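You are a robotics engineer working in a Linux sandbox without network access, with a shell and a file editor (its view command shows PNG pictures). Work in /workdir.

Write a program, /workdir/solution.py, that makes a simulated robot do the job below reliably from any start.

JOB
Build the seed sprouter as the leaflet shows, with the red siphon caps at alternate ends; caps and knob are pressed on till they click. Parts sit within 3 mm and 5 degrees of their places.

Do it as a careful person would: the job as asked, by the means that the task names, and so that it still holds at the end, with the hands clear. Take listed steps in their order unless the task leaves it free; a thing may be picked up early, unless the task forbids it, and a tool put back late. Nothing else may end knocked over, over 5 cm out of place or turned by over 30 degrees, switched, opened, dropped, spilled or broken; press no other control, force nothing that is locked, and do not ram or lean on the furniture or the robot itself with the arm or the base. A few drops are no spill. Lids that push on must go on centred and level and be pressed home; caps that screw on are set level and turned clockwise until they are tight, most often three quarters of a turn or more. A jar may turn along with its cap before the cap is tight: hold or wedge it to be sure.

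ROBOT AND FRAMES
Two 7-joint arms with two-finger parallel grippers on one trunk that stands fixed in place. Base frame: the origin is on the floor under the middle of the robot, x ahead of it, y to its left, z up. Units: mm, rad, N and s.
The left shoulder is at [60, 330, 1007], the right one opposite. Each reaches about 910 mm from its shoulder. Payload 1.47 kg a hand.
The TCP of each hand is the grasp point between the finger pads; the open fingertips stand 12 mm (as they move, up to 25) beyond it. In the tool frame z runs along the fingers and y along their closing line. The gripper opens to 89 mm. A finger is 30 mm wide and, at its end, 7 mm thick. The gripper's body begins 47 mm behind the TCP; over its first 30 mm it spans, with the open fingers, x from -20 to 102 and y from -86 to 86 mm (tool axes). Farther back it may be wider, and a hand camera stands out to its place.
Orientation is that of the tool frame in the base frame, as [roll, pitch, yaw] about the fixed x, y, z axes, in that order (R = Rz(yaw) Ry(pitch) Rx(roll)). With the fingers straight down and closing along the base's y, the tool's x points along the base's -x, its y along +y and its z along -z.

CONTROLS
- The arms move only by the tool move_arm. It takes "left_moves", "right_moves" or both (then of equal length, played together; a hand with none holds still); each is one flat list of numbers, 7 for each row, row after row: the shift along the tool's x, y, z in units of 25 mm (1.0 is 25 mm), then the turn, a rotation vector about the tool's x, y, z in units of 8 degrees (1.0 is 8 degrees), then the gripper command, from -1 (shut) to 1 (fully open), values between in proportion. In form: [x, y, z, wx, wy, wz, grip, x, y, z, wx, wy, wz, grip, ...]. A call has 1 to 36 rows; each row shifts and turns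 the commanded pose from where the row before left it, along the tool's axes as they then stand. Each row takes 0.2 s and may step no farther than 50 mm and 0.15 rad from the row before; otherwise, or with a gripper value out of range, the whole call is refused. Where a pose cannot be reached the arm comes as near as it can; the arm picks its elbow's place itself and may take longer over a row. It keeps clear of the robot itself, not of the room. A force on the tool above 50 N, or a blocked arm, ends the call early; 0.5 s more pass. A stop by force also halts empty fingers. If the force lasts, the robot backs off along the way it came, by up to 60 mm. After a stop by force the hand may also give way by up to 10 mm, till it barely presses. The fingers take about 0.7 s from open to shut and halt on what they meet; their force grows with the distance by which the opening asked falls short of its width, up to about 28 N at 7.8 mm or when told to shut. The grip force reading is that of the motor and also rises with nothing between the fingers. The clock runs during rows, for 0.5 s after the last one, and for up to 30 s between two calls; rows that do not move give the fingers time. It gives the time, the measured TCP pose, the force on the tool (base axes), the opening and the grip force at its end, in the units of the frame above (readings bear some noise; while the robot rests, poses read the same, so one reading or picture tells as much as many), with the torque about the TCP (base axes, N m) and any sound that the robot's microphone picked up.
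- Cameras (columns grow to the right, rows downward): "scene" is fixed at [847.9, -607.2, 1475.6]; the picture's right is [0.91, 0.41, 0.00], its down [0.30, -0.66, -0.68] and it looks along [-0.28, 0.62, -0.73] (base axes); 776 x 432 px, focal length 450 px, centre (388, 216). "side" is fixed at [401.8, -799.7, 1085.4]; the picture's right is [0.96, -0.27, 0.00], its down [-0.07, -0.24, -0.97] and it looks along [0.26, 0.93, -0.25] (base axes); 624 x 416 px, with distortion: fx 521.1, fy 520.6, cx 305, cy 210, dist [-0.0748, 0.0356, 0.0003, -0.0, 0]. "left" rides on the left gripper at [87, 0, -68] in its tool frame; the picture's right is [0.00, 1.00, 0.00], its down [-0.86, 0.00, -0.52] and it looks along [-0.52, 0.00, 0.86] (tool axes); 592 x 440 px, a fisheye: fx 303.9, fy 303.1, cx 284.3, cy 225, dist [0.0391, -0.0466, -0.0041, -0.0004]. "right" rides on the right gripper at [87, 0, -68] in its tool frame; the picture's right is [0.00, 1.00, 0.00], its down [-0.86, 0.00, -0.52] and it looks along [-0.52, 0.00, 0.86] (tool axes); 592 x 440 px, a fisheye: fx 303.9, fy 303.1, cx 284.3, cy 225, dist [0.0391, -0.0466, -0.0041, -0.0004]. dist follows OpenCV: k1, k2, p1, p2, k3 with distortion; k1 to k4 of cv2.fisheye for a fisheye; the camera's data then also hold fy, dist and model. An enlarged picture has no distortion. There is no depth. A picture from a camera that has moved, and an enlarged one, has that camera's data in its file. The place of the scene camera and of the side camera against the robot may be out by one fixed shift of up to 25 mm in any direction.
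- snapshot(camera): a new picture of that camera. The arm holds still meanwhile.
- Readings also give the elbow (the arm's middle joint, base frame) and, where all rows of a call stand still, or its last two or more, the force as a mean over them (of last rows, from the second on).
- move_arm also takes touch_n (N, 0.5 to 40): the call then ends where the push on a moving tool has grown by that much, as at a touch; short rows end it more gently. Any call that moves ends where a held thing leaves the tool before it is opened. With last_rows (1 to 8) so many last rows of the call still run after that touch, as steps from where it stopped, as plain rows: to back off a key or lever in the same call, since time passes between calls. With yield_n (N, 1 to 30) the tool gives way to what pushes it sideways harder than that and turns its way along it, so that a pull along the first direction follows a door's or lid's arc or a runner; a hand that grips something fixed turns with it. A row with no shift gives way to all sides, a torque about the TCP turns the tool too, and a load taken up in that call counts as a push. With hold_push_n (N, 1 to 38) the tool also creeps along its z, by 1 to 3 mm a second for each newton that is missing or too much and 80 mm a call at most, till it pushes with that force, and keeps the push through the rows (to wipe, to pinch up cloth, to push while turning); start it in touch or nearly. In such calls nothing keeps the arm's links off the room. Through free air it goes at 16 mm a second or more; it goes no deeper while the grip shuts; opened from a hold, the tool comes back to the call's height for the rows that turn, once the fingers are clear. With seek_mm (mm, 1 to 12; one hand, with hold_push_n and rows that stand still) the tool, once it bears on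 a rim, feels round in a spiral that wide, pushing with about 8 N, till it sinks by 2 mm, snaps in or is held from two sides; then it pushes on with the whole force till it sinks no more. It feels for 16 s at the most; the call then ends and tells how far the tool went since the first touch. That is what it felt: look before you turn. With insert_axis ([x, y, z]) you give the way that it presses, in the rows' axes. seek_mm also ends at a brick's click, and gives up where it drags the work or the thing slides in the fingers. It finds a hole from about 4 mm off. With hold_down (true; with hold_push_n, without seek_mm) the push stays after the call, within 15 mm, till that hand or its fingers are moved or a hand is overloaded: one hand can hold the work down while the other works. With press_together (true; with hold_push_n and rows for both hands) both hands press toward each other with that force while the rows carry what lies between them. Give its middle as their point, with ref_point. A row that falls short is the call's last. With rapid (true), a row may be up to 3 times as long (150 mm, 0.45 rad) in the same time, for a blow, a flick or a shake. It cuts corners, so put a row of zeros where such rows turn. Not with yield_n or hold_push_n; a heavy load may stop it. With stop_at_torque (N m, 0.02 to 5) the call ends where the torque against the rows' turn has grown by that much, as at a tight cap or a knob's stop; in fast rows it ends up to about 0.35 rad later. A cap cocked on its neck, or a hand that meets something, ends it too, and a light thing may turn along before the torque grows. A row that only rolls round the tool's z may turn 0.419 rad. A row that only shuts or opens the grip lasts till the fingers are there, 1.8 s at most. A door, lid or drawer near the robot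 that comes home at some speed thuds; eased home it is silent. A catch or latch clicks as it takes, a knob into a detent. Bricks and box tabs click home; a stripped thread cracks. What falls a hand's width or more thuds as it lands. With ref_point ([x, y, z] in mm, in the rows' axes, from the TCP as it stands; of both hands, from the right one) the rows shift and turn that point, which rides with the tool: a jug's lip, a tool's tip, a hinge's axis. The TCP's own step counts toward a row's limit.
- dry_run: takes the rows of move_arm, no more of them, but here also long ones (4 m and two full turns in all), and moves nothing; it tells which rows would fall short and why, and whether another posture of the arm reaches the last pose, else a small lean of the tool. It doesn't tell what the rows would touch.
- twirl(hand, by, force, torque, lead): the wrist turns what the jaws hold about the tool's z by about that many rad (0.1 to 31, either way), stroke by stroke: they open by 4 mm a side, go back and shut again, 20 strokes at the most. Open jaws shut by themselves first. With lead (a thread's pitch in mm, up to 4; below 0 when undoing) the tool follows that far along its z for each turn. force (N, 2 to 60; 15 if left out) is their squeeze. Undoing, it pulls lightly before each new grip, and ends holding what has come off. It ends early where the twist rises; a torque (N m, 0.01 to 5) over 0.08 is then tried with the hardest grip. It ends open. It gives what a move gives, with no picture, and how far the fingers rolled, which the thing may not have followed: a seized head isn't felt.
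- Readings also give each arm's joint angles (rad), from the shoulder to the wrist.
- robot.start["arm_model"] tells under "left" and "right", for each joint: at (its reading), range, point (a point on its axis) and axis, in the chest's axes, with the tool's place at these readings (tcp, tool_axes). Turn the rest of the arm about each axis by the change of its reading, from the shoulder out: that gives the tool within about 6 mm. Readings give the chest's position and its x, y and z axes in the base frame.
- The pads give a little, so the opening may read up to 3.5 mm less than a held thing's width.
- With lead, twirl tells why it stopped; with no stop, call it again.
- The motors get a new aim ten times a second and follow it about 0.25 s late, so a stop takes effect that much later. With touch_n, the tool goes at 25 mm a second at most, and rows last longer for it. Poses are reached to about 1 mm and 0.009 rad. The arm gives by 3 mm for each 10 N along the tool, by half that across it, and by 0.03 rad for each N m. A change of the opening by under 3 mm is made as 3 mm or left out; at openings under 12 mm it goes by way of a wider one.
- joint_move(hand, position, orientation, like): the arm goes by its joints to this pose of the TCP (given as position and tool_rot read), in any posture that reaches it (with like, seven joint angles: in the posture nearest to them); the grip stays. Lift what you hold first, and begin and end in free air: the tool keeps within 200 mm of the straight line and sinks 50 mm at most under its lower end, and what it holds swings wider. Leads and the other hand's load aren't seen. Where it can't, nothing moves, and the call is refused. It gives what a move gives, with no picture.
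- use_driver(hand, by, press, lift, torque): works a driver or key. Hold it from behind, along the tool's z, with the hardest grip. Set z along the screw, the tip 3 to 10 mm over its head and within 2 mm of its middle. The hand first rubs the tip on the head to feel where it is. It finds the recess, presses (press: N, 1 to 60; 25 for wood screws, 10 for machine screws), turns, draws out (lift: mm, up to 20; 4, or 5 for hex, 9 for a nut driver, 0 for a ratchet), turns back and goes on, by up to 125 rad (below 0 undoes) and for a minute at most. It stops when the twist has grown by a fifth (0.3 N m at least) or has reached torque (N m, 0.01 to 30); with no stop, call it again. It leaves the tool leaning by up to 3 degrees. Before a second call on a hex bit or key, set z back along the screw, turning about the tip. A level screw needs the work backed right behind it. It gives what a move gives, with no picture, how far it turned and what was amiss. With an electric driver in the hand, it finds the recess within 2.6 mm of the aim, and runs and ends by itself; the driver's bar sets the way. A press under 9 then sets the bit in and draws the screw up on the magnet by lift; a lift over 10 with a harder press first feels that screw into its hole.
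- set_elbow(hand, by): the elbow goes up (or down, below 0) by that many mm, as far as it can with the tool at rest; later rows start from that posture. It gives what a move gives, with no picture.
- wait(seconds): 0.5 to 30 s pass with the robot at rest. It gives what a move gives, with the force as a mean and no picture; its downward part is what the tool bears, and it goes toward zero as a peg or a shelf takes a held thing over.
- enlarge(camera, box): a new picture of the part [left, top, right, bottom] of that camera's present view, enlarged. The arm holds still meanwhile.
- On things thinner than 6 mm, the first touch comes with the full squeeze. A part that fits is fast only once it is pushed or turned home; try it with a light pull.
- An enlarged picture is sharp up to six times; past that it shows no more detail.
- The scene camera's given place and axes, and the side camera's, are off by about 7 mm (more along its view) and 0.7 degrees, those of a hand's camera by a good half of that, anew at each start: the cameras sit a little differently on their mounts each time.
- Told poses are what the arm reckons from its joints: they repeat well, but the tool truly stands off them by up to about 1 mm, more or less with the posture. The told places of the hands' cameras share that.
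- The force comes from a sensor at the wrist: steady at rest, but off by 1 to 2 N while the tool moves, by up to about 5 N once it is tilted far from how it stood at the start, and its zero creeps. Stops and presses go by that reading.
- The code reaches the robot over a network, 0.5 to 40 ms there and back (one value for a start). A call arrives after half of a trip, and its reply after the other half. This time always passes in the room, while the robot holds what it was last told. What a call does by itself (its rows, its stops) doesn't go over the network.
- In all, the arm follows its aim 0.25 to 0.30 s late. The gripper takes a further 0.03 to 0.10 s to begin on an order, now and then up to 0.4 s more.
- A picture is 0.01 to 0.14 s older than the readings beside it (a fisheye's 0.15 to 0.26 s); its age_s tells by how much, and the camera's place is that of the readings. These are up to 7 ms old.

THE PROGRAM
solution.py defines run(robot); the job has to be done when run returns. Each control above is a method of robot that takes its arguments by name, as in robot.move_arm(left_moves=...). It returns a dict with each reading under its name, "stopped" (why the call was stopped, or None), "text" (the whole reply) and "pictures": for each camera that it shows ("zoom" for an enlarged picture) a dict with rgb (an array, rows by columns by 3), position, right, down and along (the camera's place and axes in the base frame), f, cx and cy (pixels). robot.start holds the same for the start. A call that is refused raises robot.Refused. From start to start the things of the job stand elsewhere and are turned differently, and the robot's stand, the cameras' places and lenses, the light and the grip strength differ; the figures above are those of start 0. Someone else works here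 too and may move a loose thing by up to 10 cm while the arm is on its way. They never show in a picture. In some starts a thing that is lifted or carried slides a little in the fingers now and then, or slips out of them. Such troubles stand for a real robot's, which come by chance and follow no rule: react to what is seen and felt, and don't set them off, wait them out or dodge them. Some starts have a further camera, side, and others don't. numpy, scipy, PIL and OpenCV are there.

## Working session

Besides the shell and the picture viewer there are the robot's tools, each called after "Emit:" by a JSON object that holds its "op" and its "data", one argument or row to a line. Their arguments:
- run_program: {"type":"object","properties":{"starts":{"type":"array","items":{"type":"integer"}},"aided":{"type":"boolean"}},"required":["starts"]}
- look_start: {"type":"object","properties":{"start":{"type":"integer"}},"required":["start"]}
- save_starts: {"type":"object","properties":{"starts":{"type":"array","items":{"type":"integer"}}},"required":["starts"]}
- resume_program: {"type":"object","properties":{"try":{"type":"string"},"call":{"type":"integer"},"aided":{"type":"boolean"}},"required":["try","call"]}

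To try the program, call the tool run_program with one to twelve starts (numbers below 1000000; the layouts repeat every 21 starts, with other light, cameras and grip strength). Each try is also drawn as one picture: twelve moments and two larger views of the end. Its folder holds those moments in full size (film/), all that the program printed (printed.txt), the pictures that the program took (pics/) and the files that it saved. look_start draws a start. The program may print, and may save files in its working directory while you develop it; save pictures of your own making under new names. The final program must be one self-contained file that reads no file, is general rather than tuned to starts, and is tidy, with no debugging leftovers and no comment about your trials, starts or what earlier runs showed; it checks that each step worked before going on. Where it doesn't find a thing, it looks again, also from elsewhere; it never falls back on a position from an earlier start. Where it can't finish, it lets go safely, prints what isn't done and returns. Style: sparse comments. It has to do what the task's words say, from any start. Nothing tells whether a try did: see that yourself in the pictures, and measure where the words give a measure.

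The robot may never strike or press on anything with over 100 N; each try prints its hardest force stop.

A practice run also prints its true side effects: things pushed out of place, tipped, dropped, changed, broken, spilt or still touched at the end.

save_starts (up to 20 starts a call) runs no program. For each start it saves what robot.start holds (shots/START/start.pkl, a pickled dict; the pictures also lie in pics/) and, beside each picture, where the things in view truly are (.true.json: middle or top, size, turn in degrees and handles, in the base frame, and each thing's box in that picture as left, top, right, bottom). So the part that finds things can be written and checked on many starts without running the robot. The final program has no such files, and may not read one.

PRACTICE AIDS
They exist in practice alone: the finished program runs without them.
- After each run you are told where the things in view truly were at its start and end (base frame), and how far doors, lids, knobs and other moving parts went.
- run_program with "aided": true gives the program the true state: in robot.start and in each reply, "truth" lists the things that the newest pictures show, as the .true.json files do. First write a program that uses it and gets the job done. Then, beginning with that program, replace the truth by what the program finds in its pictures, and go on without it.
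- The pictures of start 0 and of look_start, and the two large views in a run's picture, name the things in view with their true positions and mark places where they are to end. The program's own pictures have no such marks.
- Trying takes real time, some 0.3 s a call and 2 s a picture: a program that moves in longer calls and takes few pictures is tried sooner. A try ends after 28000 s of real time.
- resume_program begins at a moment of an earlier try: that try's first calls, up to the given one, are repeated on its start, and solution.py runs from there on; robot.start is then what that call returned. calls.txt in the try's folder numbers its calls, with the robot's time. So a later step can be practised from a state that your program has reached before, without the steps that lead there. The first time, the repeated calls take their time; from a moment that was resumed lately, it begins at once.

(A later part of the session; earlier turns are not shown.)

```bash
cd /workdir; cat dev/f_plan.py
```

```text
# What stands where, and how the hands get to it.

ORDER = [TRAY, DIVIDER, CAP] * 3 + [TANK, LID, KNOB]
REGRASP = 1.3


class Part:
    def __init__(self, shape, T):
        self.shape, self.pose = shape, T
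        self.known = False

    @property
    def centre(self):
        return apply(self.pose, self.shape.middle)

    @property
    def toppled(self):
        return self.shape is not self.shape.kind


def tool_on(grip, lean):
    """The tool's pose in a part's frame; a leaning hand holds a small part near the low corner of its pads."""
    x, y, z, yaw, room, _ = grip
    R = hand_down(yaw, lean)
    along = -np.sign(lean) * min(room, abs(lean))
    z += (PAD - abs(along)) * np.sin(np.radians(abs(lean)))
    return pose((x, y, z) - R @ (along, 0, TIP), R)


def tool_round(centre, height, yaw, lean):
    """The tool's pose that pinches the middle of a small part, at a height over the ground, from any side."""
    R, sin, cos = hand_down(yaw, lean), np.sin(np.radians(abs(lean))), np.cos(np.radians(lean))
    along = np.clip(PAD - (height - 1 - 3 * cos) / (sin + 1e-6), 0, 10)
    depth = (height - 1 - (PAD - along) * sin) / cos
    return pose(centre - R @ (-np.sign(lean) * along, 0, TIP - depth), R)


def lowest_tip(T):
    return apply(T, [(-PAD, 0, TIP), (PAD, 0, TIP)])[:, 2].min()


class Scene:
    def __init__(self):
        self.board = None
        self.loose = []
        self.holders, self.cloth = [], np.zeros((0, 2))
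        self.stack, self.top = [], None
        self.divided, self.lean = False, np.zeros(2)
        self.failed = []

    @property
    def ground(self):
        return self.board[2, 3] + BOARD.height

    def without(self, *parts):
        rest = copy.copy(self)
        rest.loose = [part for part in self.loose if part not in parts]
        return rest

    def stack_height(self):
        """How far the underside of the stack's top part is above the board."""
        return sum(shape.height - FOOT for shape in self.stack[:-1])

    def skyline(self):
        """A height that nothing on the board reaches."""
        return -np.inf if self.board is None else self.ground + self.stack_height() + BASIN.height

    def stack_box(self, depth=0.0):
        top = self.stack[-1].height + (PIN_TOP - LID.height) * (self.stack[-1] is LID) - depth
        below = self.stack_height()
        return self.top @ pose((0, 0, (top - below) / 2)), np.array([68, 48, (top + below) / 2])

    def stack_boxes(self):
        if not self.stack:
            return []
        shape = self.stack[-1]
        if shape is LID:
            return [self.stack_box(PIN_TOP - LID.height + 4)]
        walls = [((x, 0, 19), (1.5, 48, 19)) for x in (-66.5, 66.5)] + [((0, y, 19), (68, 1.5, 19)) for y in (-46.5, 46.5)]
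        walls += [((0, 0, 19.5), (1.5, 45, 12))] * self.divided
        return [self.stack_box(shape.height), *((self.top @ pose(c), np.array(half)) for c, half in walls)]

    def over_board(self, T, margin=0.0):
        return (np.abs(apply(inv(self.board), T[:3, 3])[:2]) < BOARD.half[:2] - margin).all()

    def on_board(self, part):
        return self.over_board(part.pose) and abs(part.pose[2, 3] - self.ground) < 6

    def astray(self, part):
        """Whether a part is a divider that stands outside the holders."""
        return part.shape is DIVIDER and all(np.linalg.norm((part.pose - T)[:2, 3]) > 10 for T, _ in self.holders)

    def surfaces(self):
        """The board and the table under it."""
        return [BOARD.box(self.board), (self.board @ pose((250, 0, -50)), np.array([430.0, 900, 50]))]

    def room(self):
        """The leaflet behind the board, and the space beyond the board's ends."""
        leaflet = self.board @ pose((280, 0, 135), rot((0, np.radians(35), 0))), np.array([15.0, 200, 175])
        ends = [(self.board @ pose((0, y, 300)), np.array([500.0, 50, 400])) for y in (-700, 680)]
        return [leaflet, *ends]

    def obstacles(self, but=None):
        parts = [part.shape.box(part.pose) for part in self.loose if part is not but]
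        return self.room() + self.stack_boxes() + parts

    def effort(self, arm, T, gap, rise, obstacles):
        """How awkward it is to come down to a tool pose; infinite where it can't be done."""
        strain = max(arm.strain(T), arm.strain(raised(T, rise)))
        if strain >= 1 or gaps(arm.bulk(T), self.surfaces() + self.holders).min() < 5:
            return np.inf
        height = lowest_tip(T) - self.ground
        room = gaps(arm.body(T, gap), obstacles + self.holders * int(height < 8) + self.surfaces()[:int(height < -5)]).min()
        if room < 1:
            return np.inf
        cloth = (self.cloth - apply(T, UP * TIP)[:2]) @ rot(UP * yaw_of(T @ pose(R=hand_down(0))))[:2, :2]
        snag = (np.abs(cloth + (5, 0)) < (PAD + 9, gap / 2 + 10)).all(1).sum() / 25
        again = sum(np.linalg.norm((F - T)[:2, 3]) < 70 and np.abs(F - T)[:3, :3].max() < 0.2 for F in self.failed)
        return strain ** 2 + 2 * ramp(room, 12, 0) ** 2 + 0.02 * abs(arm.twist(T) - 3) + snag + 0.6 * again

    def plan(self, part, targets, arms):
        """The effort of the easiest way to bring a part to one of the targets, and the way: arm, grasp and both poses."""
        shape, obstacles = part.shape, self.obstacles(part)
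        best = np.inf, None
        for lean, arm, grip in itertools.product(shape.leans, arms, shape.grips):
            G = tool_on(grip, lean)
            cost = shape.leans[lean] + grip[-1]
            choice = []
            for poses, rise in (([part.pose], 45), (targets or [part.pose], 50)):
                if cost < best[0]:
                    poses = [T @ S for T in poses for S in shape.turns]
                    costs = [self.effort(arm, T @ G, shape.opening, rise, obstacles) for T in poses]
                    cost += min(costs)
                    choice.append(poses[np.argmin(costs)])
            if cost < best[0]:
                best = cost, (arm, G, *choice)
        return best

    def route(self, arm, B):
        """The lowest way to B on which the hand and its load stay in reach and clear of things."""
        A = arm.aim
        obstacles = self.obstacles(arm.load) + self.holders + [(raised(T, -8), half) for T, half in self.surfaces()]

        def room(T):
            return gaps(arm.volume(T), obstacles).min() if arm.strain(T) < 1 else -np.inf

        def lowest(T, floor):
            heights = floor + np.arange(0, 300, 10)
            return next((z for z in heights if room(arm.within_reach(at_height(T, z))) > 18), floor)

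        straight = [A, *arm.sweep(A, B)]
        ends = min(room(A), room(B))
        best = min(0.5, ends - 1), None
        for rise in (0, None, 40, 100, 170, 240):
            way = straight[1:]
            if rise is not None:
                heights = [lowest(T, rise + (min(A[2, 3], B[2, 3]) if arm.load else T[2, 3])) for T in straight[1:-1]]
                heights = maximum_filter1d([A[2, 3], *heights, B[2, 3]], 3)
                way = [arm.within_reach(at_height(T, z)) for T, z in zip(straight, heights)] + [B]
            steps = [(P, Q) for P, Q in zip([A, *way], way) if np.abs(P - Q).max() > 1e-6]
            way = [Q for _, Q in steps]
            least = min((room(T) for P, Q in steps for T in between(P, Q, 18)), default=ends)
            if least >= min(12, ends - 1):
                return way
            best = max(best, (least, way), key=lambda option: option[0])
        if not best[1]:
            raise Trouble("there is no clear way for the hand")
        return best[1]

    def free_places(self, shape, yaws, but=None):
        """Poses all over the board, with the distance from each to the fixed things and to every loose part."""
        places = [at_height(self.board @ flat(x, y, 0, yaw), self.ground) for yaw in yaws
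                  for y in np.arange(-330, 331, 10) for x in np.arange(-145, 140, 5 if shape in CONTAINERS else 10)]
        extent = np.abs(np.array([inv(self.board)[:3, :3] @ T[:3, :3] for T in places])) @ shape.half
        inside = np.abs(apply(inv(self.board), [T[:3, 3] for T in places]))[:, 0] + extent[:, 0] < BOARD.half[0] - 4
        places = [T for T, ok in zip(places, inside) if ok]
        boxes = [shape.box(T) for T in places]
        fixed = gaps(boxes, self.room() + self.holders + ([self.stack_box()] if self.stack else [])).min(1)
        return places, fixed, {part: gaps(boxes, [part.shape.box(part.pose)])[:, 0] for part in self.loose if part is not but}

    def seats(self, shape):
        """The poses in which a part belongs on the stack. A tray goes on the one below end for end."""
        below = self.stack[-1]
        if shape is CAP:
            return [self.top @ flat(*POST[:2], FLOOR - 0.6)]
        if shape in (DIVIDER, KNOB):
            return [self.top @ flat(0, 0, FLOOR if shape is DIVIDER else LID.height)]
        return [self.top @ S @ flat(0, 0, below.height - FOOT, np.pi) for S in below.turns]

    def nearest(self, shape):
        parts = [part for part in self.loose if part.shape.kind is shape]
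        return sorted(parts, key=lambda part: np.linalg.norm(part.pose[:2, 3] - self.top[:2, 3]))

    def rehearse(self, site, gone, arms):
        """The effort of the whole build at a site."""
        trial = self.without(*gone)
        trial.stack, trial.top = [BASIN], site
        total = 0
        for shape in ORDER:
            for part in trial.nearest(shape)[:1]:
                total += min(trial.plan(part, trial.seats(shape), arms)[0], 3)
                trial.loose.remove(part)
            if shape in STACKED:
                trial.top, trial.stack = trial.seats(shape)[0], [*trial.stack, shape]
        return total

    def building_site(self, basin, arms):
        """A place for the basin that both arms reach, and the small parts that are in its way."""
        places, fixed, apart = self.free_places(BASIN, np.radians([90, 60, 120, 0]), basin)
        xy = np.array([T[:2, 3] for T in places])
        reach = np.max([np.linalg.norm(xy - arm.shoulder[:2], axis=1) for arm in arms], 0)
        cost = (np.maximum(reach - 620, 0) / 70) ** 3 + 0.5 * np.abs([T[0, 0] for T in places]) + 5 * ramp(fixed, 40, 15)
        near = {part: gap < (45 if part.shape is KNOB else 32) for part, gap in apart.items() if part.shape.round}
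        for part, gap in apart.items():
            if part in near:
                cost += np.where(near[part], 1.2, 0.3 * ramp(gap, 70, 30))
            else:
                cost += 3 * ramp(gap, 35, 10) + 100 * (gap < 10)
        options = []
        for i in cheapest(cost, xy, 5):
            in_way = [part for part in near if near[part][i]]
            options.append((cost[i] + 0.5 * self.rehearse(places[i], [basin, *in_way], arms), places[i], in_way))
        return min(options, key=lambda option: option[0])[1:]

    def resting_places(self, part, arms, count=3, keep_off=()):
        """Free places on the board where a part can be put down and taken up again, the handiest first."""
        shape = part.shape
        places, fixed, apart = self.free_places(shape, np.arange(0, TURN / len(shape.turns) - 0.01, TURN / 8), part)
        xy = np.array([T[:2, 3] for T in places])
        reach = np.min([np.linalg.norm(xy - arm.shoulder[:2], axis=1) for arm in arms], 0)
        gap = np.min([fixed, *apart.values()], 0)
        cost = ramp(reach, 570, 720) * 3 + 3 * ramp(gap, 45, 10) + np.linalg.norm(xy - part.pose[:2, 3], axis=1) / 300
        cost += 3 * ramp(BOARD.half[0] - np.abs(apply(inv(self.board), [T[:3, 3] for T in places])[:, 0]), 60, 15)
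        for box in [*keep_off, *([self.stack_box()] if self.stack else [])]:
            cost += 5 * ramp(gaps([shape.box(T) for T in places], [box])[:, 0], 70, 30)
        cost[gap < 8] = np.inf
        return [places[i] for i in cheapest(cost, np.c_[xy, [40 * yaw_of(T) for T in places]], count)]

    def handier_places(self, part, targets, arms, effort):
        """Places from which a part is brought to the targets with much less than the given effort."""
        places = self.resting_places(part, arms, 14)
        costs = [self.without(part).plan(Part(part.shape, T), targets, arms)[0] for T in places]
        return [T for T, cost in zip(places, costs) if cost < min(effort - REGRASP, min(costs) + 0.6)]

    def tipping(self, part, arms):
        """An arm and the tool's poses to take up a toppled cap or knob and to set it down turned toward upright."""
        shape, obstacles, centre = part.shape, self.obstacles(part), part.centre
        inverted = len(shape.turns) > 1
        places = [T[:3, 3] + shape.middle for T in self.without(part).resting_places(Part(shape.kind, part.pose), arms, 8)]
        best = 8, None
        for arm, (first, last) in itertools.product(arms, ((47, -28), (-28, 47))):
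            yaws = range(0, 360, 15) if inverted else [np.degrees(yaw_of(part.pose)) + 180 * (first < last)]
            takes = [tool_round(centre, shape.half[2], yaw, first) for yaw in yaws]
            costs = [self.effort(arm, A, shape.opening, 45, obstacles) for A in takes]
            A = takes[np.argmin(costs)]
            for place, yaw in itertools.product(places if min(costs) < best[0] else [], range(0, 360, 30)):
                B = pose(place, hand_down(yaw, last)) @ pose(-apply(inv(A), centre))
                B = raised(B, max(0, self.ground - lowest_tip(B)))
                ends = [B, tool_round(place, shape.half[0], yaw, first)] if inverted else [B]
                cost = min(costs) + sum(self.effort(arm, T, shape.opening, 45, obstacles) for T in ends)
                if cost < best[0]:
                    best = cost, (arm, A, B)
        return best[1]

    def slides(self, part):
        """The shortest ways, as lists of shifts, on which a part can slide over the board to the places round it."""
        in_way = self.obstacles(part) + self.holders
        least = np.minimum(gaps([part.shape.box(part.pose)], in_way), 4) - 1
        axes = rot(UP * yaw_of(part.pose))[:, :2] * 10
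        ways, cells = {(0, 0): [np.zeros(3)]}, [(0, 0)]
        for i, j in cells:
            for cell in ((i + 1, j), (i - 1, j), (i, j + 1), (i, j - 1)):
                T = shifted(part.pose, axes @ cell)
                if cell not in ways and len(ways[i, j]) < 17 and self.over_board(T, 25):
                    if (gaps([part.shape.box(T)], in_way) > least).all():
                        ways[cell] = [*ways[i, j], axes @ cell]
                        cells.append(cell)
        return [ways[i, j] for i, j in cells[1:] if i % 2 == j % 2 == 0]

    def dragging(self, part, targets, arms):
        """An arm, its pose with the fingertips on a part, and the shifts that bring the part to where it can be taken."""
        shape, rest = part.shape, self.without(part)
        obstacles = rest.obstacles()
        top = pose(apply(part.pose, UP * shape.height))
        hands = [(arm, top @ tool_on((0, 0, 0, yaw, PAD, 0), lean), cost)
                 for arm in arms for yaw in range(0, 360, 30) for lean, cost in LEANS.items()]
        hands = [(arm, T, cost + self.effort(arm, T, 0, 45, obstacles)) for arm, T, cost in hands]
        best = np.inf, None
        for way in self.slides(part):
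            there = len(way) / 5
            if there < best[0]:
                there += rest.plan(Part(shape, shifted(part.pose, way[-1])), targets, arms)[0]
            for arm, T, cost in hands:
                if there + cost / 3 < best[0]:
                    cost += max(self.effort(arm, shifted(T, v), 0, 45, obstacles) for v in way[2::2])
                    best = min(best, (there + cost / 3, (arm, T, way)), key=lambda option: option[0])
        return best[1]

    def meeting(self, giver, taker):
        """The tools' poses in which one hand takes by its faces a divider that the other holds by its edges."""
        obstacles = self.obstacles(giver.load) + self.surfaces()
        held = giver.held @ FLAT_DIVIDER.frame @ pose(DIVIDER.middle)
        ways = [held @ pose(R=np.diag(signs)) @ pose(-DIVIDER.middle) for signs in ((1, 1, 1), (-1, 1, -1), (1, -1, -1), (-1, -1, 1))]
        grasps = [(D, tool_on(grip, lean), lean) for D in ways for grip in DIVIDER.grips[1:] for lean in (0, -16, 16)]
        best = np.inf, None
        for x, y, z, yaw in itertools.product((590, 650), range(-200, 201, 100), range(100, 301, 50), (150, 180, 210)):
            A = pose((x, y, self.ground + z), hand_down(yaw) @ rot((-giver.side * np.pi / 4, 0, 0)))
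            for D, G, lean in grasps:
                B = A @ D @ G
                poses = [(arm, T @ pose(-UP * back)) for arm, T in ((giver, A), (taker, B)) for back in (0, 50)]
                strain = max(arm.strain(T) for arm, T in poses)
                cost = strain + z / 400 + abs(y) / 1000 + abs(yaw - 180) / 300 + abs(lean) / 50
                if cost < best[0] and strain < 0.9 and B[2, 2] < 0:
                    hands = giver.body(A, 40), taker.body(B, 20)
                    if gaps(*hands).min() > 3 and gaps(hands[0] + hands[1], obstacles).min() > 25:
                        best = cost, (A, D, G)
        if not best[1]:
            raise Trouble("the hands can't meet")
        return best[1]


def cheapest(cost, where, count):
    """The indices of the lowest costs at places that lie apart."""
    cost, best = cost.copy(), []
    while len(best) < count and cost.min() < np.inf:
        best.append(np.argmin(cost))
        cost[np.linalg.norm(where - where[best[-1]], axis=1) < 28] = np.inf
    return best
```

```bash
cd /workdir; cat dev/c_vision.py dev/d_survey.py; cat dev/tracer.py
```

```text
# Pictures and the fitting of shapes to their edges.

def ramp(x, low, high):
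    return np.clip((x - low) / (high - low), 0, 1)


def likeness(rgb, colour):
    """How well colours match a named one, from 0 to 1."""
    r, g, b = np.moveaxis(np.log(np.maximum(rgb, 0) + 8.0), -1, 0)
    if colour == "green":
        return ramp(np.minimum(g - r, g - b), 0.06, 0.2)
    if colour == "blue":
        return ramp(np.minimum(b - r - 0.15, b - g), 0.05, 0.2)
    if colour == "red":
        return ramp(r - np.maximum(g, b), 0.55, 0.85)
    if colour == "pink":
        return ramp(r - g - np.abs(g - b), 0.08, 0.2)
    if colour == "wood":
        return ramp(r - b, 0.2, 0.33) * ramp(r - g, 0.0, 0.08) * ramp(r - g, 0.6, 0.45) * ramp(g - b, 0.05, 0.15)
    if colour == "black":
        return ramp(np.maximum(np.maximum(r, g), b), 4.2, 3.9)
    spread = np.maximum(np.maximum(r, g), b) - np.minimum(np.minimum(r, g), b)
    return ramp(spread, 0.33, 0.18) * ramp(g, 3.6, 4.0)


def white_balance(rgb):
    """Gains that make the palest surfaces in a picture an even light grey."""
    logs = np.log(rgb.reshape(-1, 3)[::3] + 1.0)
    logs = logs[logs.max(1) < np.log(250)]
    pale = logs[logs[:, 2] > np.percentile(logs[:, 2], 75)]
    cast = pale - pale[:, 1:2]
    pale = pale[np.abs(cast - np.median(cast, 0)).max(1) < 0.12]
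    return 160 / np.exp(pale.mean(0))


def camera_pose(picture):
    axes = np.array([picture["right"], picture["down"], picture["along"]], float).T
    return pose(picture["position"], Rotation.from_matrix(axes).as_matrix())


class View:
    """A picture with the pose of its camera (in the base frame, or in the tool's for a held thing)."""

    def __init__(self, picture, camera, hand=(), balance=1.0):
        self.picture, self.camera, self.hand = picture, camera, hand
        self.rgb = np.minimum(picture["rgb"] * balance, 255 * np.min(balance)).astype(np.float32)
        self.eye = camera[:3, 3]
        self.blurs = {}
        self.balance = balance  #dbg

    def project(self, P):
        c = self.picture
        x, y, z = np.moveaxis((np.asarray(P, float) - self.eye) @ self.camera[:3, :3], -1, 0)
        if c.get("model") == "fisheye":
            r = np.hypot(x, y) + 1e-9
            t = np.minimum(np.arctan2(r, z), 1.3)
            scale = t * np.polyval([*c["dist"][::-1], 1], t * t) / r
        else:
            scale = 1 / np.maximum(z, 1e-3)
        return np.stack([c["cx"] - 0.5 + c["f"] * x * scale, c["cy"] - 0.5 + c.get("fy", c["f"]) * y * scale], -1)

    def shows(self, uv, border=2):
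        h, w = self.rgb.shape[:2]
        return (uv > border).all(-1) & (uv < (w - 1 - border, h - 1 - border)).all(-1)

    def sample(self, uv, blur=0.0):
        blur = round(2 * blur) / 2
        if blur not in self.blurs:
            self.blurs[blur] = cv2.GaussianBlur(self.rgb, (0, 0), blur) if blur else self.rgb
        uv = np.clip(uv, -9, 9999).astype(np.float32)
        return cv2.remap(self.blurs[blur], uv[..., 0], uv[..., 1], cv2.INTER_LINEAR, borderMode=cv2.BORDER_REPLICATE)

    def hidden(self, P, boxes):
        """Whether one of the boxes (pose, half sizes) stands between the camera and each point."""
        out = np.zeros(P.shape[:-1], bool)
        for T, half in boxes:
            eye = apply(inv(T), self.eye)
            ray = apply(inv(T), P) - eye
            ray = np.where(np.abs(ray) < 1e-9, 1e-9, ray)
            a, b = (-half - eye) / ray, (half - eye) / ray
            enter, leave = np.minimum(a, b).max(-1), np.maximum(a, b).min(-1)
            out |= (enter < leave) & (enter < 1) & (leave > 0)
        return out


def edge_clues(view, shape, T, reach, boxes):
    """Seeks steps in colour within reach (mm) of each visible edge.

    Gives how each edge moves with the pose, the steps' offsets (both in mm across the line of
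    sight), the steps' weights, the size of a pixel, and which edges were used.
    """
    local = (shape.start + shape.end) / 2
    sight = unit(apply(inv(T), view.eye) - local)
    facing1, facing2 = (shape.n1 * sight).sum(1) > 0, (shape.n2 * sight).sum(1) > 0
    contour = facing1 != facing2
    P = apply(T, local)
    a, b = view.project(apply(T, shape.start)), view.project(apply(T, shape.end))
    used = (contour | (facing1 & shape.sharp)) & view.shows(a) & view.shows(b) & (np.linalg.norm(b - a, axis=1) > 0.7)
    used &= ~view.hidden(P, [*boxes, *view.hand])
    if reach > 7:
        used &= contour & ~shape.inner
    index = np.flatnonzero(used)
    if not len(index):
        return np.zeros((0, 6)), np.zeros((0, 4)), np.zeros((0, 4)), np.zeros(0), index
    local, P, a, b = local[index], P[index], a[index], b[index]
    outer = (contour & ~shape.inner)[index]
    across = unit(b - a)[:, ::-1] * (1, -1)
    centre = view.project(P)
    grad = np.stack([((view.project(P + 0.1 * e) - centre) * across).sum(1) * 10 for e in T[:3, :3].T], 1)
    n1, n2 = shape.n1[index], shape.n2[index]
    outward = np.where(contour[index, None], n1 + n2, (n1 - n2) * np.where(n1[:, 2:] < n2[:, 2:], 1, -1))
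    sign = np.where((grad * outward).sum(1) < 0, -1, 1)[:, None]
    pixel = 1 / np.linalg.norm(grad, axis=1)
    across, grad = across * sign, grad * sign * pixel[:, None]
    step = max(reach / np.median(pixel), 4.0) / 20
    blur = max(0.5, 0.7 * step)
    margin = int(np.ceil(2.0 * max(step, 1.0) / step))
    offsets = np.arange(-20 - margin, 21 + margin) * step
    spots = a[:, None] + (b - a)[:, None] * np.linspace(0.1, 0.9, 7)[:, None]
    uv = spots[:, :, None] + across[:, None, None] * offsets[:, None]
    profile = view.sample(uv.reshape(-1, len(offsets), 2), blur).reshape(len(index), 7, -1, 3).mean(1)
    half = max(1, int(round(0.8 / step)))
    mid = np.arange(margin, margin + 41)
    slope = profile[:, mid + half] - profile[:, mid - half]
    change = np.linalg.norm(slope, axis=2)
    contrast = change / (np.linalg.norm(profile[:, mid], axis=2) + 40)
    match = likeness(profile, shape.colour)
    inside, outside = match[:, mid - margin], match[:, mid + margin]
    if shape.round:
        deeper = offsets[mid] - shape.half[0] / 10 / pixel[:, None]
        deeper = view.sample(centre[:, None] + across[:, None] * deeper[..., None], blur)
        inside = np.maximum(inside, likeness(deeper, shape.colour))
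    lit_from_above = np.where(slope.sum(2) < 0, 1.0, 0.4)
    gate = np.where(outer[:, None], inside * (1 - outside * (0.85 if reach > 7 else 0.6)),
                    np.minimum(inside, outside) * lit_from_above)
    low, top, high = change[:, :-2], change[:, 1:-1], change[:, 2:]
    peak = (top > low) & (top >= high)
    shift = np.where(peak, 0.5 * (low - high) / np.minimum(low - 2 * top + high, -1e-6), 0)
    weight = peak * (gate * contrast ** 2 / (contrast ** 2 + 0.06 ** 2))[:, 1:-1]
    where = (offsets[mid[1:-1]] + shift * step) * pixel[:, None]
    best = np.argsort(-weight, axis=1)[:, :4]
    where, weight = np.take_along_axis(where, best, 1), np.take_along_axis(weight, best, 1)
    return np.c_[grad, np.cross(local, grad)], where, weight, pixel, index


def spread(shift, height, tilt, turn):
    """Confidence in a pose from its uncertainties in mm and degrees, as an inverse covariance."""
    return np.diag(1 / np.r_[shift, shift, height, np.radians([tilt, tilt, turn])] ** 2)


def seen_from(T, trust):
    """The confidence in a part's pose, given that in the pose of a frame in which the part is at T."""
    R, p = T[:3, :3], T[:3, 3]
    carry = np.block([[R, np.cross(p, R.T).T], [0 * R, R]])
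    return carry.T @ trust @ carry


class Fit:
    """The pose at which a shape's edges best match those in the views, starting from a guess."""

    def __init__(self, views, shape, guess, trust, reaches, boxes=(), start=None, tries=60):
        random = np.random.default_rng(0)
        self.shape, self.pose = shape, guess if start is None else start
        for stage, reach in enumerate(reaches, 1):
            clues = [edge_clues(view, shape, self.pose, reach, boxes) for view in views]
            J, where, weight, pixel, self.edges = map(np.concatenate, zip(*clues))
            before = offset(guess, self.pose)
            room = np.linalg.inv(J.T @ J / max(len(J), 1) * (4 / reach) ** 2 + trust)
            d = random.standard_normal((1 if stage == len(reaches) else tries, 6)) @ np.linalg.cholesky(room).T
            d *= np.linspace(0, 1.2, len(d))[:, None]
            for share in (0.25, 0.18, 0.13, 0.1, 0.08, 0.08):
                sigma = np.maximum(share * reach, 0.6 * pixel)
                miss = where - (d @ J.T)[..., None]
                odds = weight * np.exp(-0.5 * (miss / sigma[:, None]) ** 2)
                total = odds.sum(2)
                miss = (odds * miss).sum(2) / (total + 1e-9)
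                support = total / (total + 0.15)
                w = support / (1.5 * sigma) ** 2
                info = J.T @ (J * w[..., None])
                pull = (w * miss) @ J - (before + d) @ trust
                d = d + np.linalg.solve(info + trust, pull[..., None])[..., 0]
            merit = np.log1p(odds.max(2) / 0.15).sum(1) - ((before + d) @ trust * (before + d)).sum(1)
            best = np.argmax(merit)
            self.pose = self.pose @ nudge(d[best])
        self.count = len(self.edges)
        self.info, self.miss, self.support, self.merit = info[best], miss[best], support[best], merit[best]
        self.score = self.support.sum() / max(self.count, 20 * len(views) ** 0.5)


# Finding the parts in pictures taken from above.

CELL = 2.0
CLOSE = (12, 8, 5, 3, 1.5, 1.2)
GRID = np.dstack(np.meshgrid(np.arange(430, 961, CELL), np.arange(-640, 900, CELL), indexing="ij"))


def plan_views(views, z, boxes, stride=1):
    """The pictures laid out on the plane at height z, and how far each can be trusted there."""
    grid = GRID[::stride, ::stride]
    P = np.dstack([grid, np.full(grid.shape[:2], z)]).astype(np.float32)
    for view in views:
        coarse = P[::3, ::3]
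        sight = unit(coarse - view.eye)
        seen = (sight @ view.camera[:3, 2] > 0.58) & ~view.hidden(coarse, [*boxes, *view.hand])
        trust = cv2.resize(seen * np.clip(-sight[..., 2], 0, 1) ** 4, P.shape[1::-1])
        uv = view.project(P)
        yield view.sample(uv), trust * view.shows(uv)


def colour_map(views, colour, z, boxes=(), stride=1):
    total = weight = 0
    for rgb, trust in plan_views(views, z, boxes, stride):
        total, weight = total + likeness(rgb, colour) * trust, weight + trust
    return (total / (weight + 1e-3)).astype(np.float32)


def footprint(T, half, margin=0.0):
    return (np.abs((GRID - T[:2, 3]) @ rot(UP * yaw_of(T))[:2, :2]) < np.add(half[:2], margin)).all(-1)


def match_rectangle(image, half, border, yaws, cell=CELL, penalty=0.6):
    """For each cell, how well a filled rectangle with an empty border fits there, and at which turn."""
    n = int((np.hypot(*half) + border) / cell) + 2
    xy = np.dstack(np.mgrid[-n:n + 1, -n:n + 1]) * cell
    scores = []
    for yaw in yaws:
        outside = (np.abs(xy @ rot(UP * yaw)[:2, :2]) - half).max(-1)
        inner, ring = outside < 0, (outside > border / 3) & (outside < border)
        kernel = inner / inner.sum() - penalty * ring / ring.sum()
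        scores.append(cv2.filter2D(image, -1, kernel.astype(np.float32), borderType=cv2.BORDER_CONSTANT))
    return np.max(scores, 0), np.asarray(yaws)[np.argmax(scores, 0)]


def rectangles(image, half, border, z, count, least, stride=2, penalty=0.6):
    image = image.copy()
    found = []
    for _ in range(count):
        score, yaw = match_rectangle(image[::stride, ::stride], half, border, np.radians(np.arange(0, 180, 5)),
                                     CELL * stride, penalty)
        for T in found:
            score[footprint(T, half, min(half) + 4)[::stride, ::stride]] = 0
        cell = np.unravel_index(np.argmax(score), score.shape)
        if score[cell] < least:
            break
        found.append(flat(*GRID[::stride, ::stride][cell], z, yaw[cell]))
        image[footprint(found[-1], half, 4)] = 0
    return found


def find_board(views):
    """The pose of the board's underside, with x across it and away from the robot."""
    best = (-1, None)
    for z in np.arange(690, 830, 10):
        wood = colour_map(views, "wood", z, stride=3)
        score, yaw = match_rectangle(wood, BOARD.half[:2], 24, np.radians(np.arange(-8, 9, 2)), 3 * CELL, 1.0)
        cell = np.unravel_index(np.argmax(score), score.shape)
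        if score[cell] > best[0]:
            best = score[cell], flat(*GRID[::3, ::3][cell], z - BOARD.height, yaw[cell])
    fit = Fit(views, BOARD, best[1], spread(15, 15, 0.05, 2), (20, 12, 8, 8))
    if fit.score < 0.25:
        raise Trouble("the board is not in sight")
    return flat(*fit.pose[:3, 3], yaw_of(fit.pose))


def fit_leaning(views, shape, guess, boxes=(), reaches=(14, 9, 6, 4, 3)):
    """Fits a part that may be leaning on something; a poor fit is tried again crosswise, from each of its corners."""

    def best(guesses, angles):
        leans = [(0, 0, 0), *(np.radians(angle) * side * axis for angle in angles for side in (-1, 1) for axis in np.eye(3)[:2])]
        fits = (Fit(views, shape, T, spread(15, 8, 10, 12), reaches, boxes,
                    T @ pose(shape.middle + UP * 25 * np.linalg.norm(lean), rot(lean)) @ pose(-shape.middle), 20)
                for T in guesses for lean in leans)
        return max(fits, key=lambda fit: fit.merit)

    fit = best([guess], [12])
    if 0.17 < fit.score < 0.43 and shape.half[0] > 20:
        for _ in range(2):
            crosswise = [fit.pose @ flat(x, y, 0, np.pi / 2) for x in (-20, 20) for y in (-20, 20)]
            fit = max(fit, best(crosswise, []), key=lambda fit: fit.merit)
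        fit = max(fit, best([fit.pose, guess], [14, 28]), key=lambda fit: fit.merit)
    return fit


def find_stack(views, shape, last):
    """The pose of the stack's top part, near where it last stood and turned about the same way; unchanged if it is covered."""
    z = last[2, 3]
    image = colour_map(views, shape.colour, z + 0.8 * shape.height) * footprint(last, shape.half, 130)
    guesses = [last, *rectangles(image, shape.half[:2], 16, z, 2, 0.2)]
    fit = max((Fit(views, shape, T, spread(12, 1.5, 0.5, 8), (14, 9, 6, 4, 3)) for T in guesses), key=lambda fit: fit.score)
    note("find_stack", fit.score, fit.pose[:3, 3])  #dbg
    if fit.score < 0.3:
        return last
    return flat(*fit.pose[:2, 3], z, yaw_of(last) + wrap(yaw_of(fit.pose) - yaw_of(last), np.pi))


def find_cloth(views, board):
    """The cells off the board that a checked cloth covers."""
    checks = (colour_map(views, "pink", board[2, 3] + 20) > 0.4) & ~footprint(board, BOARD.half, 10)
    checks &= cv2.blur(checks.astype(np.float32), (35, 35)) > 0.12
    return cv2.morphologyEx(checks.astype(np.uint8), cv2.MORPH_CLOSE, cv2.getStructuringElement(cv2.MORPH_ELLIPSE, (19, 19))) > 0


def blobs(views, shape, z, boxes, free):
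    """Places where something of a small part's colour and size shows, the best first."""
    found = []
    size = np.pi * shape.half[0] ** 2 / CELL ** 2
    for rgb, trust in plan_views(views, z + 4, boxes):
        mask = (likeness(rgb, shape.colour) > 0.5) & (trust > 0.15)
        count, _, stats, centres = cv2.connectedComponentsWithStats(mask.astype(np.uint8))
        for (*_, area), (column, row) in zip(stats[1:], centres[1:]):
            cell = int(round(row)), int(round(column))
            if 0.15 * size < area < 3.5 * size and free[cell]:
                found.append((min(area / size, 1) * trust[cell], GRID[cell]))
    places = []
    for _, xy in sorted(found, key=lambda item: -item[0]):
        if all(np.linalg.norm(xy - other) > 1.7 * shape.half[0] for other in places):
            places.append(xy)
    return [flat(*xy, z + 4 - shape.height / 2) for xy in places]


def seek(views, shape, z, free, boxes, count):
    """Fits of a shape to the things of its colour and size that rest at about a height."""
    if shape.round:
        return [Fit(views, shape, T, spread(8, 10, 1, 1), (10, 8, 4, 3), boxes) for T in blobs(views, shape, z, boxes, free)]
    if shape is DIVIDER:
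        guesses = rectangles(colour_map(views, "white", z + 24, boxes) * free, (2.5, 44), 14, z, count + 1, 0.15, 1, 0.8)
        return [Fit(views, shape, T, spread(6, 2, 2, 5), (6, 4, 3), boxes) for T in guesses]
    image = colour_map(views, shape.colour, z + 0.6 * shape.height, boxes) * free
    guesses = rectangles(image, shape.half[:2], min(16, shape.half[0]), z, count + 1, 0.35, 1 + (shape is not FLAT_DIVIDER))
    return [fit_leaning(views, shape, T, boxes) for T in guesses]


def find_parts(views, board, cloth, wanted, stack):
    """Fits of the loose parts on the board and the table, the likeliest of each kind first."""
    z = board[2, 3] + BOARD.height
    boxes = [stack] if stack else []
    free = ~footprint(board @ pose((BOARD.half[0] + 115, 0, 0)), (100, 200))
    if stack:
        free &= ~footprint(*stack, 6)
    found = []

    def keep(fits, least):
        for fit in sorted(fits, key=lambda fit: -fit.score):
            others = [other for other in found if other.shape.kind is fit.shape.kind]
            apart = all(np.linalg.norm(fit.pose[:2, 3] - other.pose[:2, 3]) > 12 for other in others)
            if fit.score > least and apart and len(others) < wanted[fit.shape.kind] + 3 * (fit.shape.half[0] < 20):
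                found.append(fit)

    for shape in (TRAY, TANK):
        keep(seek(views, shape, z, free, boxes, wanted[shape]) if wanted[shape] else [], 0.2)
    white = colour_map(views, "white", z + 12, boxes) * free * footprint(board, BOARD.half, -3)
    keep([max((fit_leaning(views, shape, T, boxes) for shape in (BASIN, LID)), key=lambda fit: fit.score)
          for T in rectangles(white, LID.half[:2], 16, z, 3, 0.3)], 0.3)
    for fit in found:
        boxes.append(fit.shape.box(fit.pose, 4 * (fit.shape is not LID)))
    bare = free & ~np.any([footprint(fit.pose, fit.shape.half, 5) for fit in found], 0)
    open_top = free & ~np.any([footprint(fit.pose, fit.shape.half, 5) for fit in found if fit.shape is not LID], 0)
    if wanted[DIVIDER]:
        keep([*seek(views, DIVIDER, z, bare & footprint(board, BOARD.half, -25), boxes, wanted[DIVIDER]),
              *seek(views, FLAT_DIVIDER, z, bare & footprint(board, BOARD.half, -3), boxes, 1)], 0.18)
    for shape, region in ((CAP, open_top & ~cloth), (KNOB, open_top)):
        keep(seek(views, shape, z, region, boxes, 1) if wanted[shape] else [], 0.1)
    return found


def find_fallen(views, kind, top, z, boxes):
    """The fit of a part that has fallen onto the stack, if there is one."""
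    free = footprint(top, BASIN.half, 60 if kind in STACKED else -4)
    fits = [fit for shape in kind.ways[:1 if kind.round else None] for fit in seek(views, shape, z, free, boxes, 0)]
    note("fallen", [(fit.score, fit.pose[:3, 3]) for fit in fits])  #dbg
    fits = [fit for fit in fits if fit.score > (0.3 if kind in STACKED else 0.22) and fit.pose[2, 3] > z - 16
            and (free & footprint(fit.pose, (CELL, CELL))).any()]
    return sorted(fits, key=lambda fit: fit.score)[-1:]


def fit_round(view, kind, xy, ground, doubt, boxes):
    """Fits a cap or knob that stands upright, stands on its head or lies on its side."""
    upright, inverted, lying = kind.ways
    fits = [Fit([view], shape, flat(*xy, ground), spread(8, doubt, 0.5, 0.5), CLOSE, boxes) for shape in (upright, inverted)]
    turns = np.linspace(0, TURN, 16, endpoint=False)
    circle = np.c_[np.cos(turns), np.sin(turns), 0 * turns]
    hole, rim = (np.median(view.sample(view.project(apply(fits[1].pose, circle * r + UP * kind.height))[None], 1).max(2))
                 for r in (2, 0.55 * kind.half[0] + 2))
    sides = [Fit([view], lying, flat(*xy, ground, yaw), spread(8, doubt, 2, 15), CLOSE, boxes, tries=30) for yaw in turns]
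    note("sides", hole / rim, np.array([f.merit for f in fits]), max(f.merit for f in sides))  #dbg
    if max(fit.merit for fit in sides) > max(fit.merit for fit in fits):
        return max(sides, key=lambda fit: fit.merit)
    return fits[int(hole < 0.65 * rim)]


def post_end(view, T):
    """How much more the tray's +x end looks like the post than the other end: a bright top, dark beside it."""
    turns = np.linspace(0, TURN, 16, endpoint=False)
    circle = np.c_[np.cos(turns), np.sin(turns), 0 * turns]
    spots = np.array([(x, y, 0) for x in np.arange(-2, 2.1, 0.5) for y in np.arange(-2, 2.1, 0.5)])
    marks = []
    for end in (1, -1):
        centres = POST * (end, 1, 1) + spots[:, None]
        top, *rings = (np.log(view.sample(view.project(apply(T, centres + r * circle)), 0.5)[..., 1] + 8)
                       for r in (1.8, 3.6, 4.2, 4.8))
        drop = top - np.min(rings, 0)
        marks.append(np.median(np.minimum(drop[:, :8], drop[:, 8:]), 1).max())
    return marks[0] - marks[1]


# ---- development tracer ----
import pickle as _pickle, time as _time, traceback as _tb
DEG = np.array([1, 1, 1, 57.3, 57.3, 57.3])
_LOG = {"calls": [], "notes": [], "fits": []}


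def _fmt(a):
    if isinstance(a, np.ndarray):
        return "[" + " ".join("%.1f" % x for x in a.ravel()) + "]"
    if isinstance(a, (float, np.floating)):
        return "%.2f" % a
    if isinstance(a, dict):
        return "{" + ", ".join("%s: %s" % (k, _fmt(v)) for k, v in a.items()) + "}"
    if isinstance(a, (list, tuple)):
        return "(" + " ".join(map(_fmt, a)) + ")"
    return str(a)


def note(*a, view=None, fit=None, shape=None):
    line = "%d " % len(_LOG["calls"]) + " ".join(map(_fmt, a))
    if view is not None:
        line += " <%d>" % len(_LOG["fits"])
        _LOG["fits"].append(dict(call=view.picture.get("_call"), camera=view.camera, hand=view.hand, pose=fit.pose, balance=view.balance,
                                 shape=fit.shape.name, way=fit.shape.kind.ways.index(fit.shape), line=line, edges=fit.edges, support=fit.support))
    _LOG["notes"].append(line)


class _Spy:
    def __init__(self, robot):
        self._robot, self.start, self.Refused = robot, robot.start, robot.Refused
        _LOG["start"] = robot.start

    def __getattr__(self, name):
        def call(**kw):
            try:
                reply = getattr(self._robot, name)(**kw)
            except self.Refused as e:
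                _LOG["calls"].append((name, kw, {"refused": str(e)}))
                note("REFUSED", str(e))
                raise
            kept = dict(reply)
            kept["pictures"] = {k: {**p, "rgb": cv2.imencode(".png", p["rgb"])[1]} for k, p in (reply.get("pictures") or {}).items()}
            for p in (reply.get("pictures") or {}).values():
                p["_call"] = len(_LOG["calls"])
            _LOG["calls"].append((name, kw, kept))
            return reply
        return call


_run = run


def run(robot):
    t0 = _time.process_time()
    try:
        _run(_Spy(robot))
    except Exception:
        note("CRASH", _tb.format_exc())
        print(_tb.format_exc()[-600:])
    print("calls", len(_LOG["calls"]), "pictures", sum(c[0] in ("snapshot", "enlarge") for c in _LOG["calls"]),
          "cpu %.0f" % (_time.process_time() - t0))
    open("notes.txt", "w").write("\n".join(_LOG["notes"]) + "\n")
    _pickle.dump(_LOG, open("log.pkl", "wb"))


def _resumed(robot, folder, call, done):
    "A job in the state of an earlier try; development only."
    L = _pickle.load(open(f"/workdir/runs/{folder}/log.pkl", "rb"))
    now, robot.start = robot.start, L["start"]
    _LOG["start"] = L["start"]
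    job = Job(robot)
    for arm in job.arms:
        arm.read(now)
        arm.aim, arm.opening = arm.tcp, arm.gap if arm.gap > 1 else 0
    job.done = [BASIN, *ORDER][:done]
    scene = job.scene
    scene.stack = [s for s in job.done if s in (BASIN, *STACKED)]
    scene.divided = bool(done) and job.done[-1] in (DIVIDER, CAP)
    truths = [t for c in L["calls"][:call] for t in c[2].get("truth", [])]
    basin = [t for t in truths if t["name"] == "drip basin"][-1]
    z = 756 + scene.stack_height()
    if done:
        top = [t for t in truths if abs(t.get("foot_top_z", [0])[0] - z) < 3 and np.hypot(*np.subtract(t["centre"], basin["centre"])[:2]) < 8
               and t["size"][0] > 100][-1]
        scene.top = flat(*top["centre"][:2], z, np.radians(top["yaw"]))
    firsts = {tuple(t["centre"]): t for c in L["calls"][:25] for t in c[2].get("truth", []) if t["name"] == "divider"}
    scene.holders = [(flat(*t["centre"][:2], 760, np.radians(t["yaw"])), np.array([6.0, 38, 4])) for t in firsts.values()]
    return job
```

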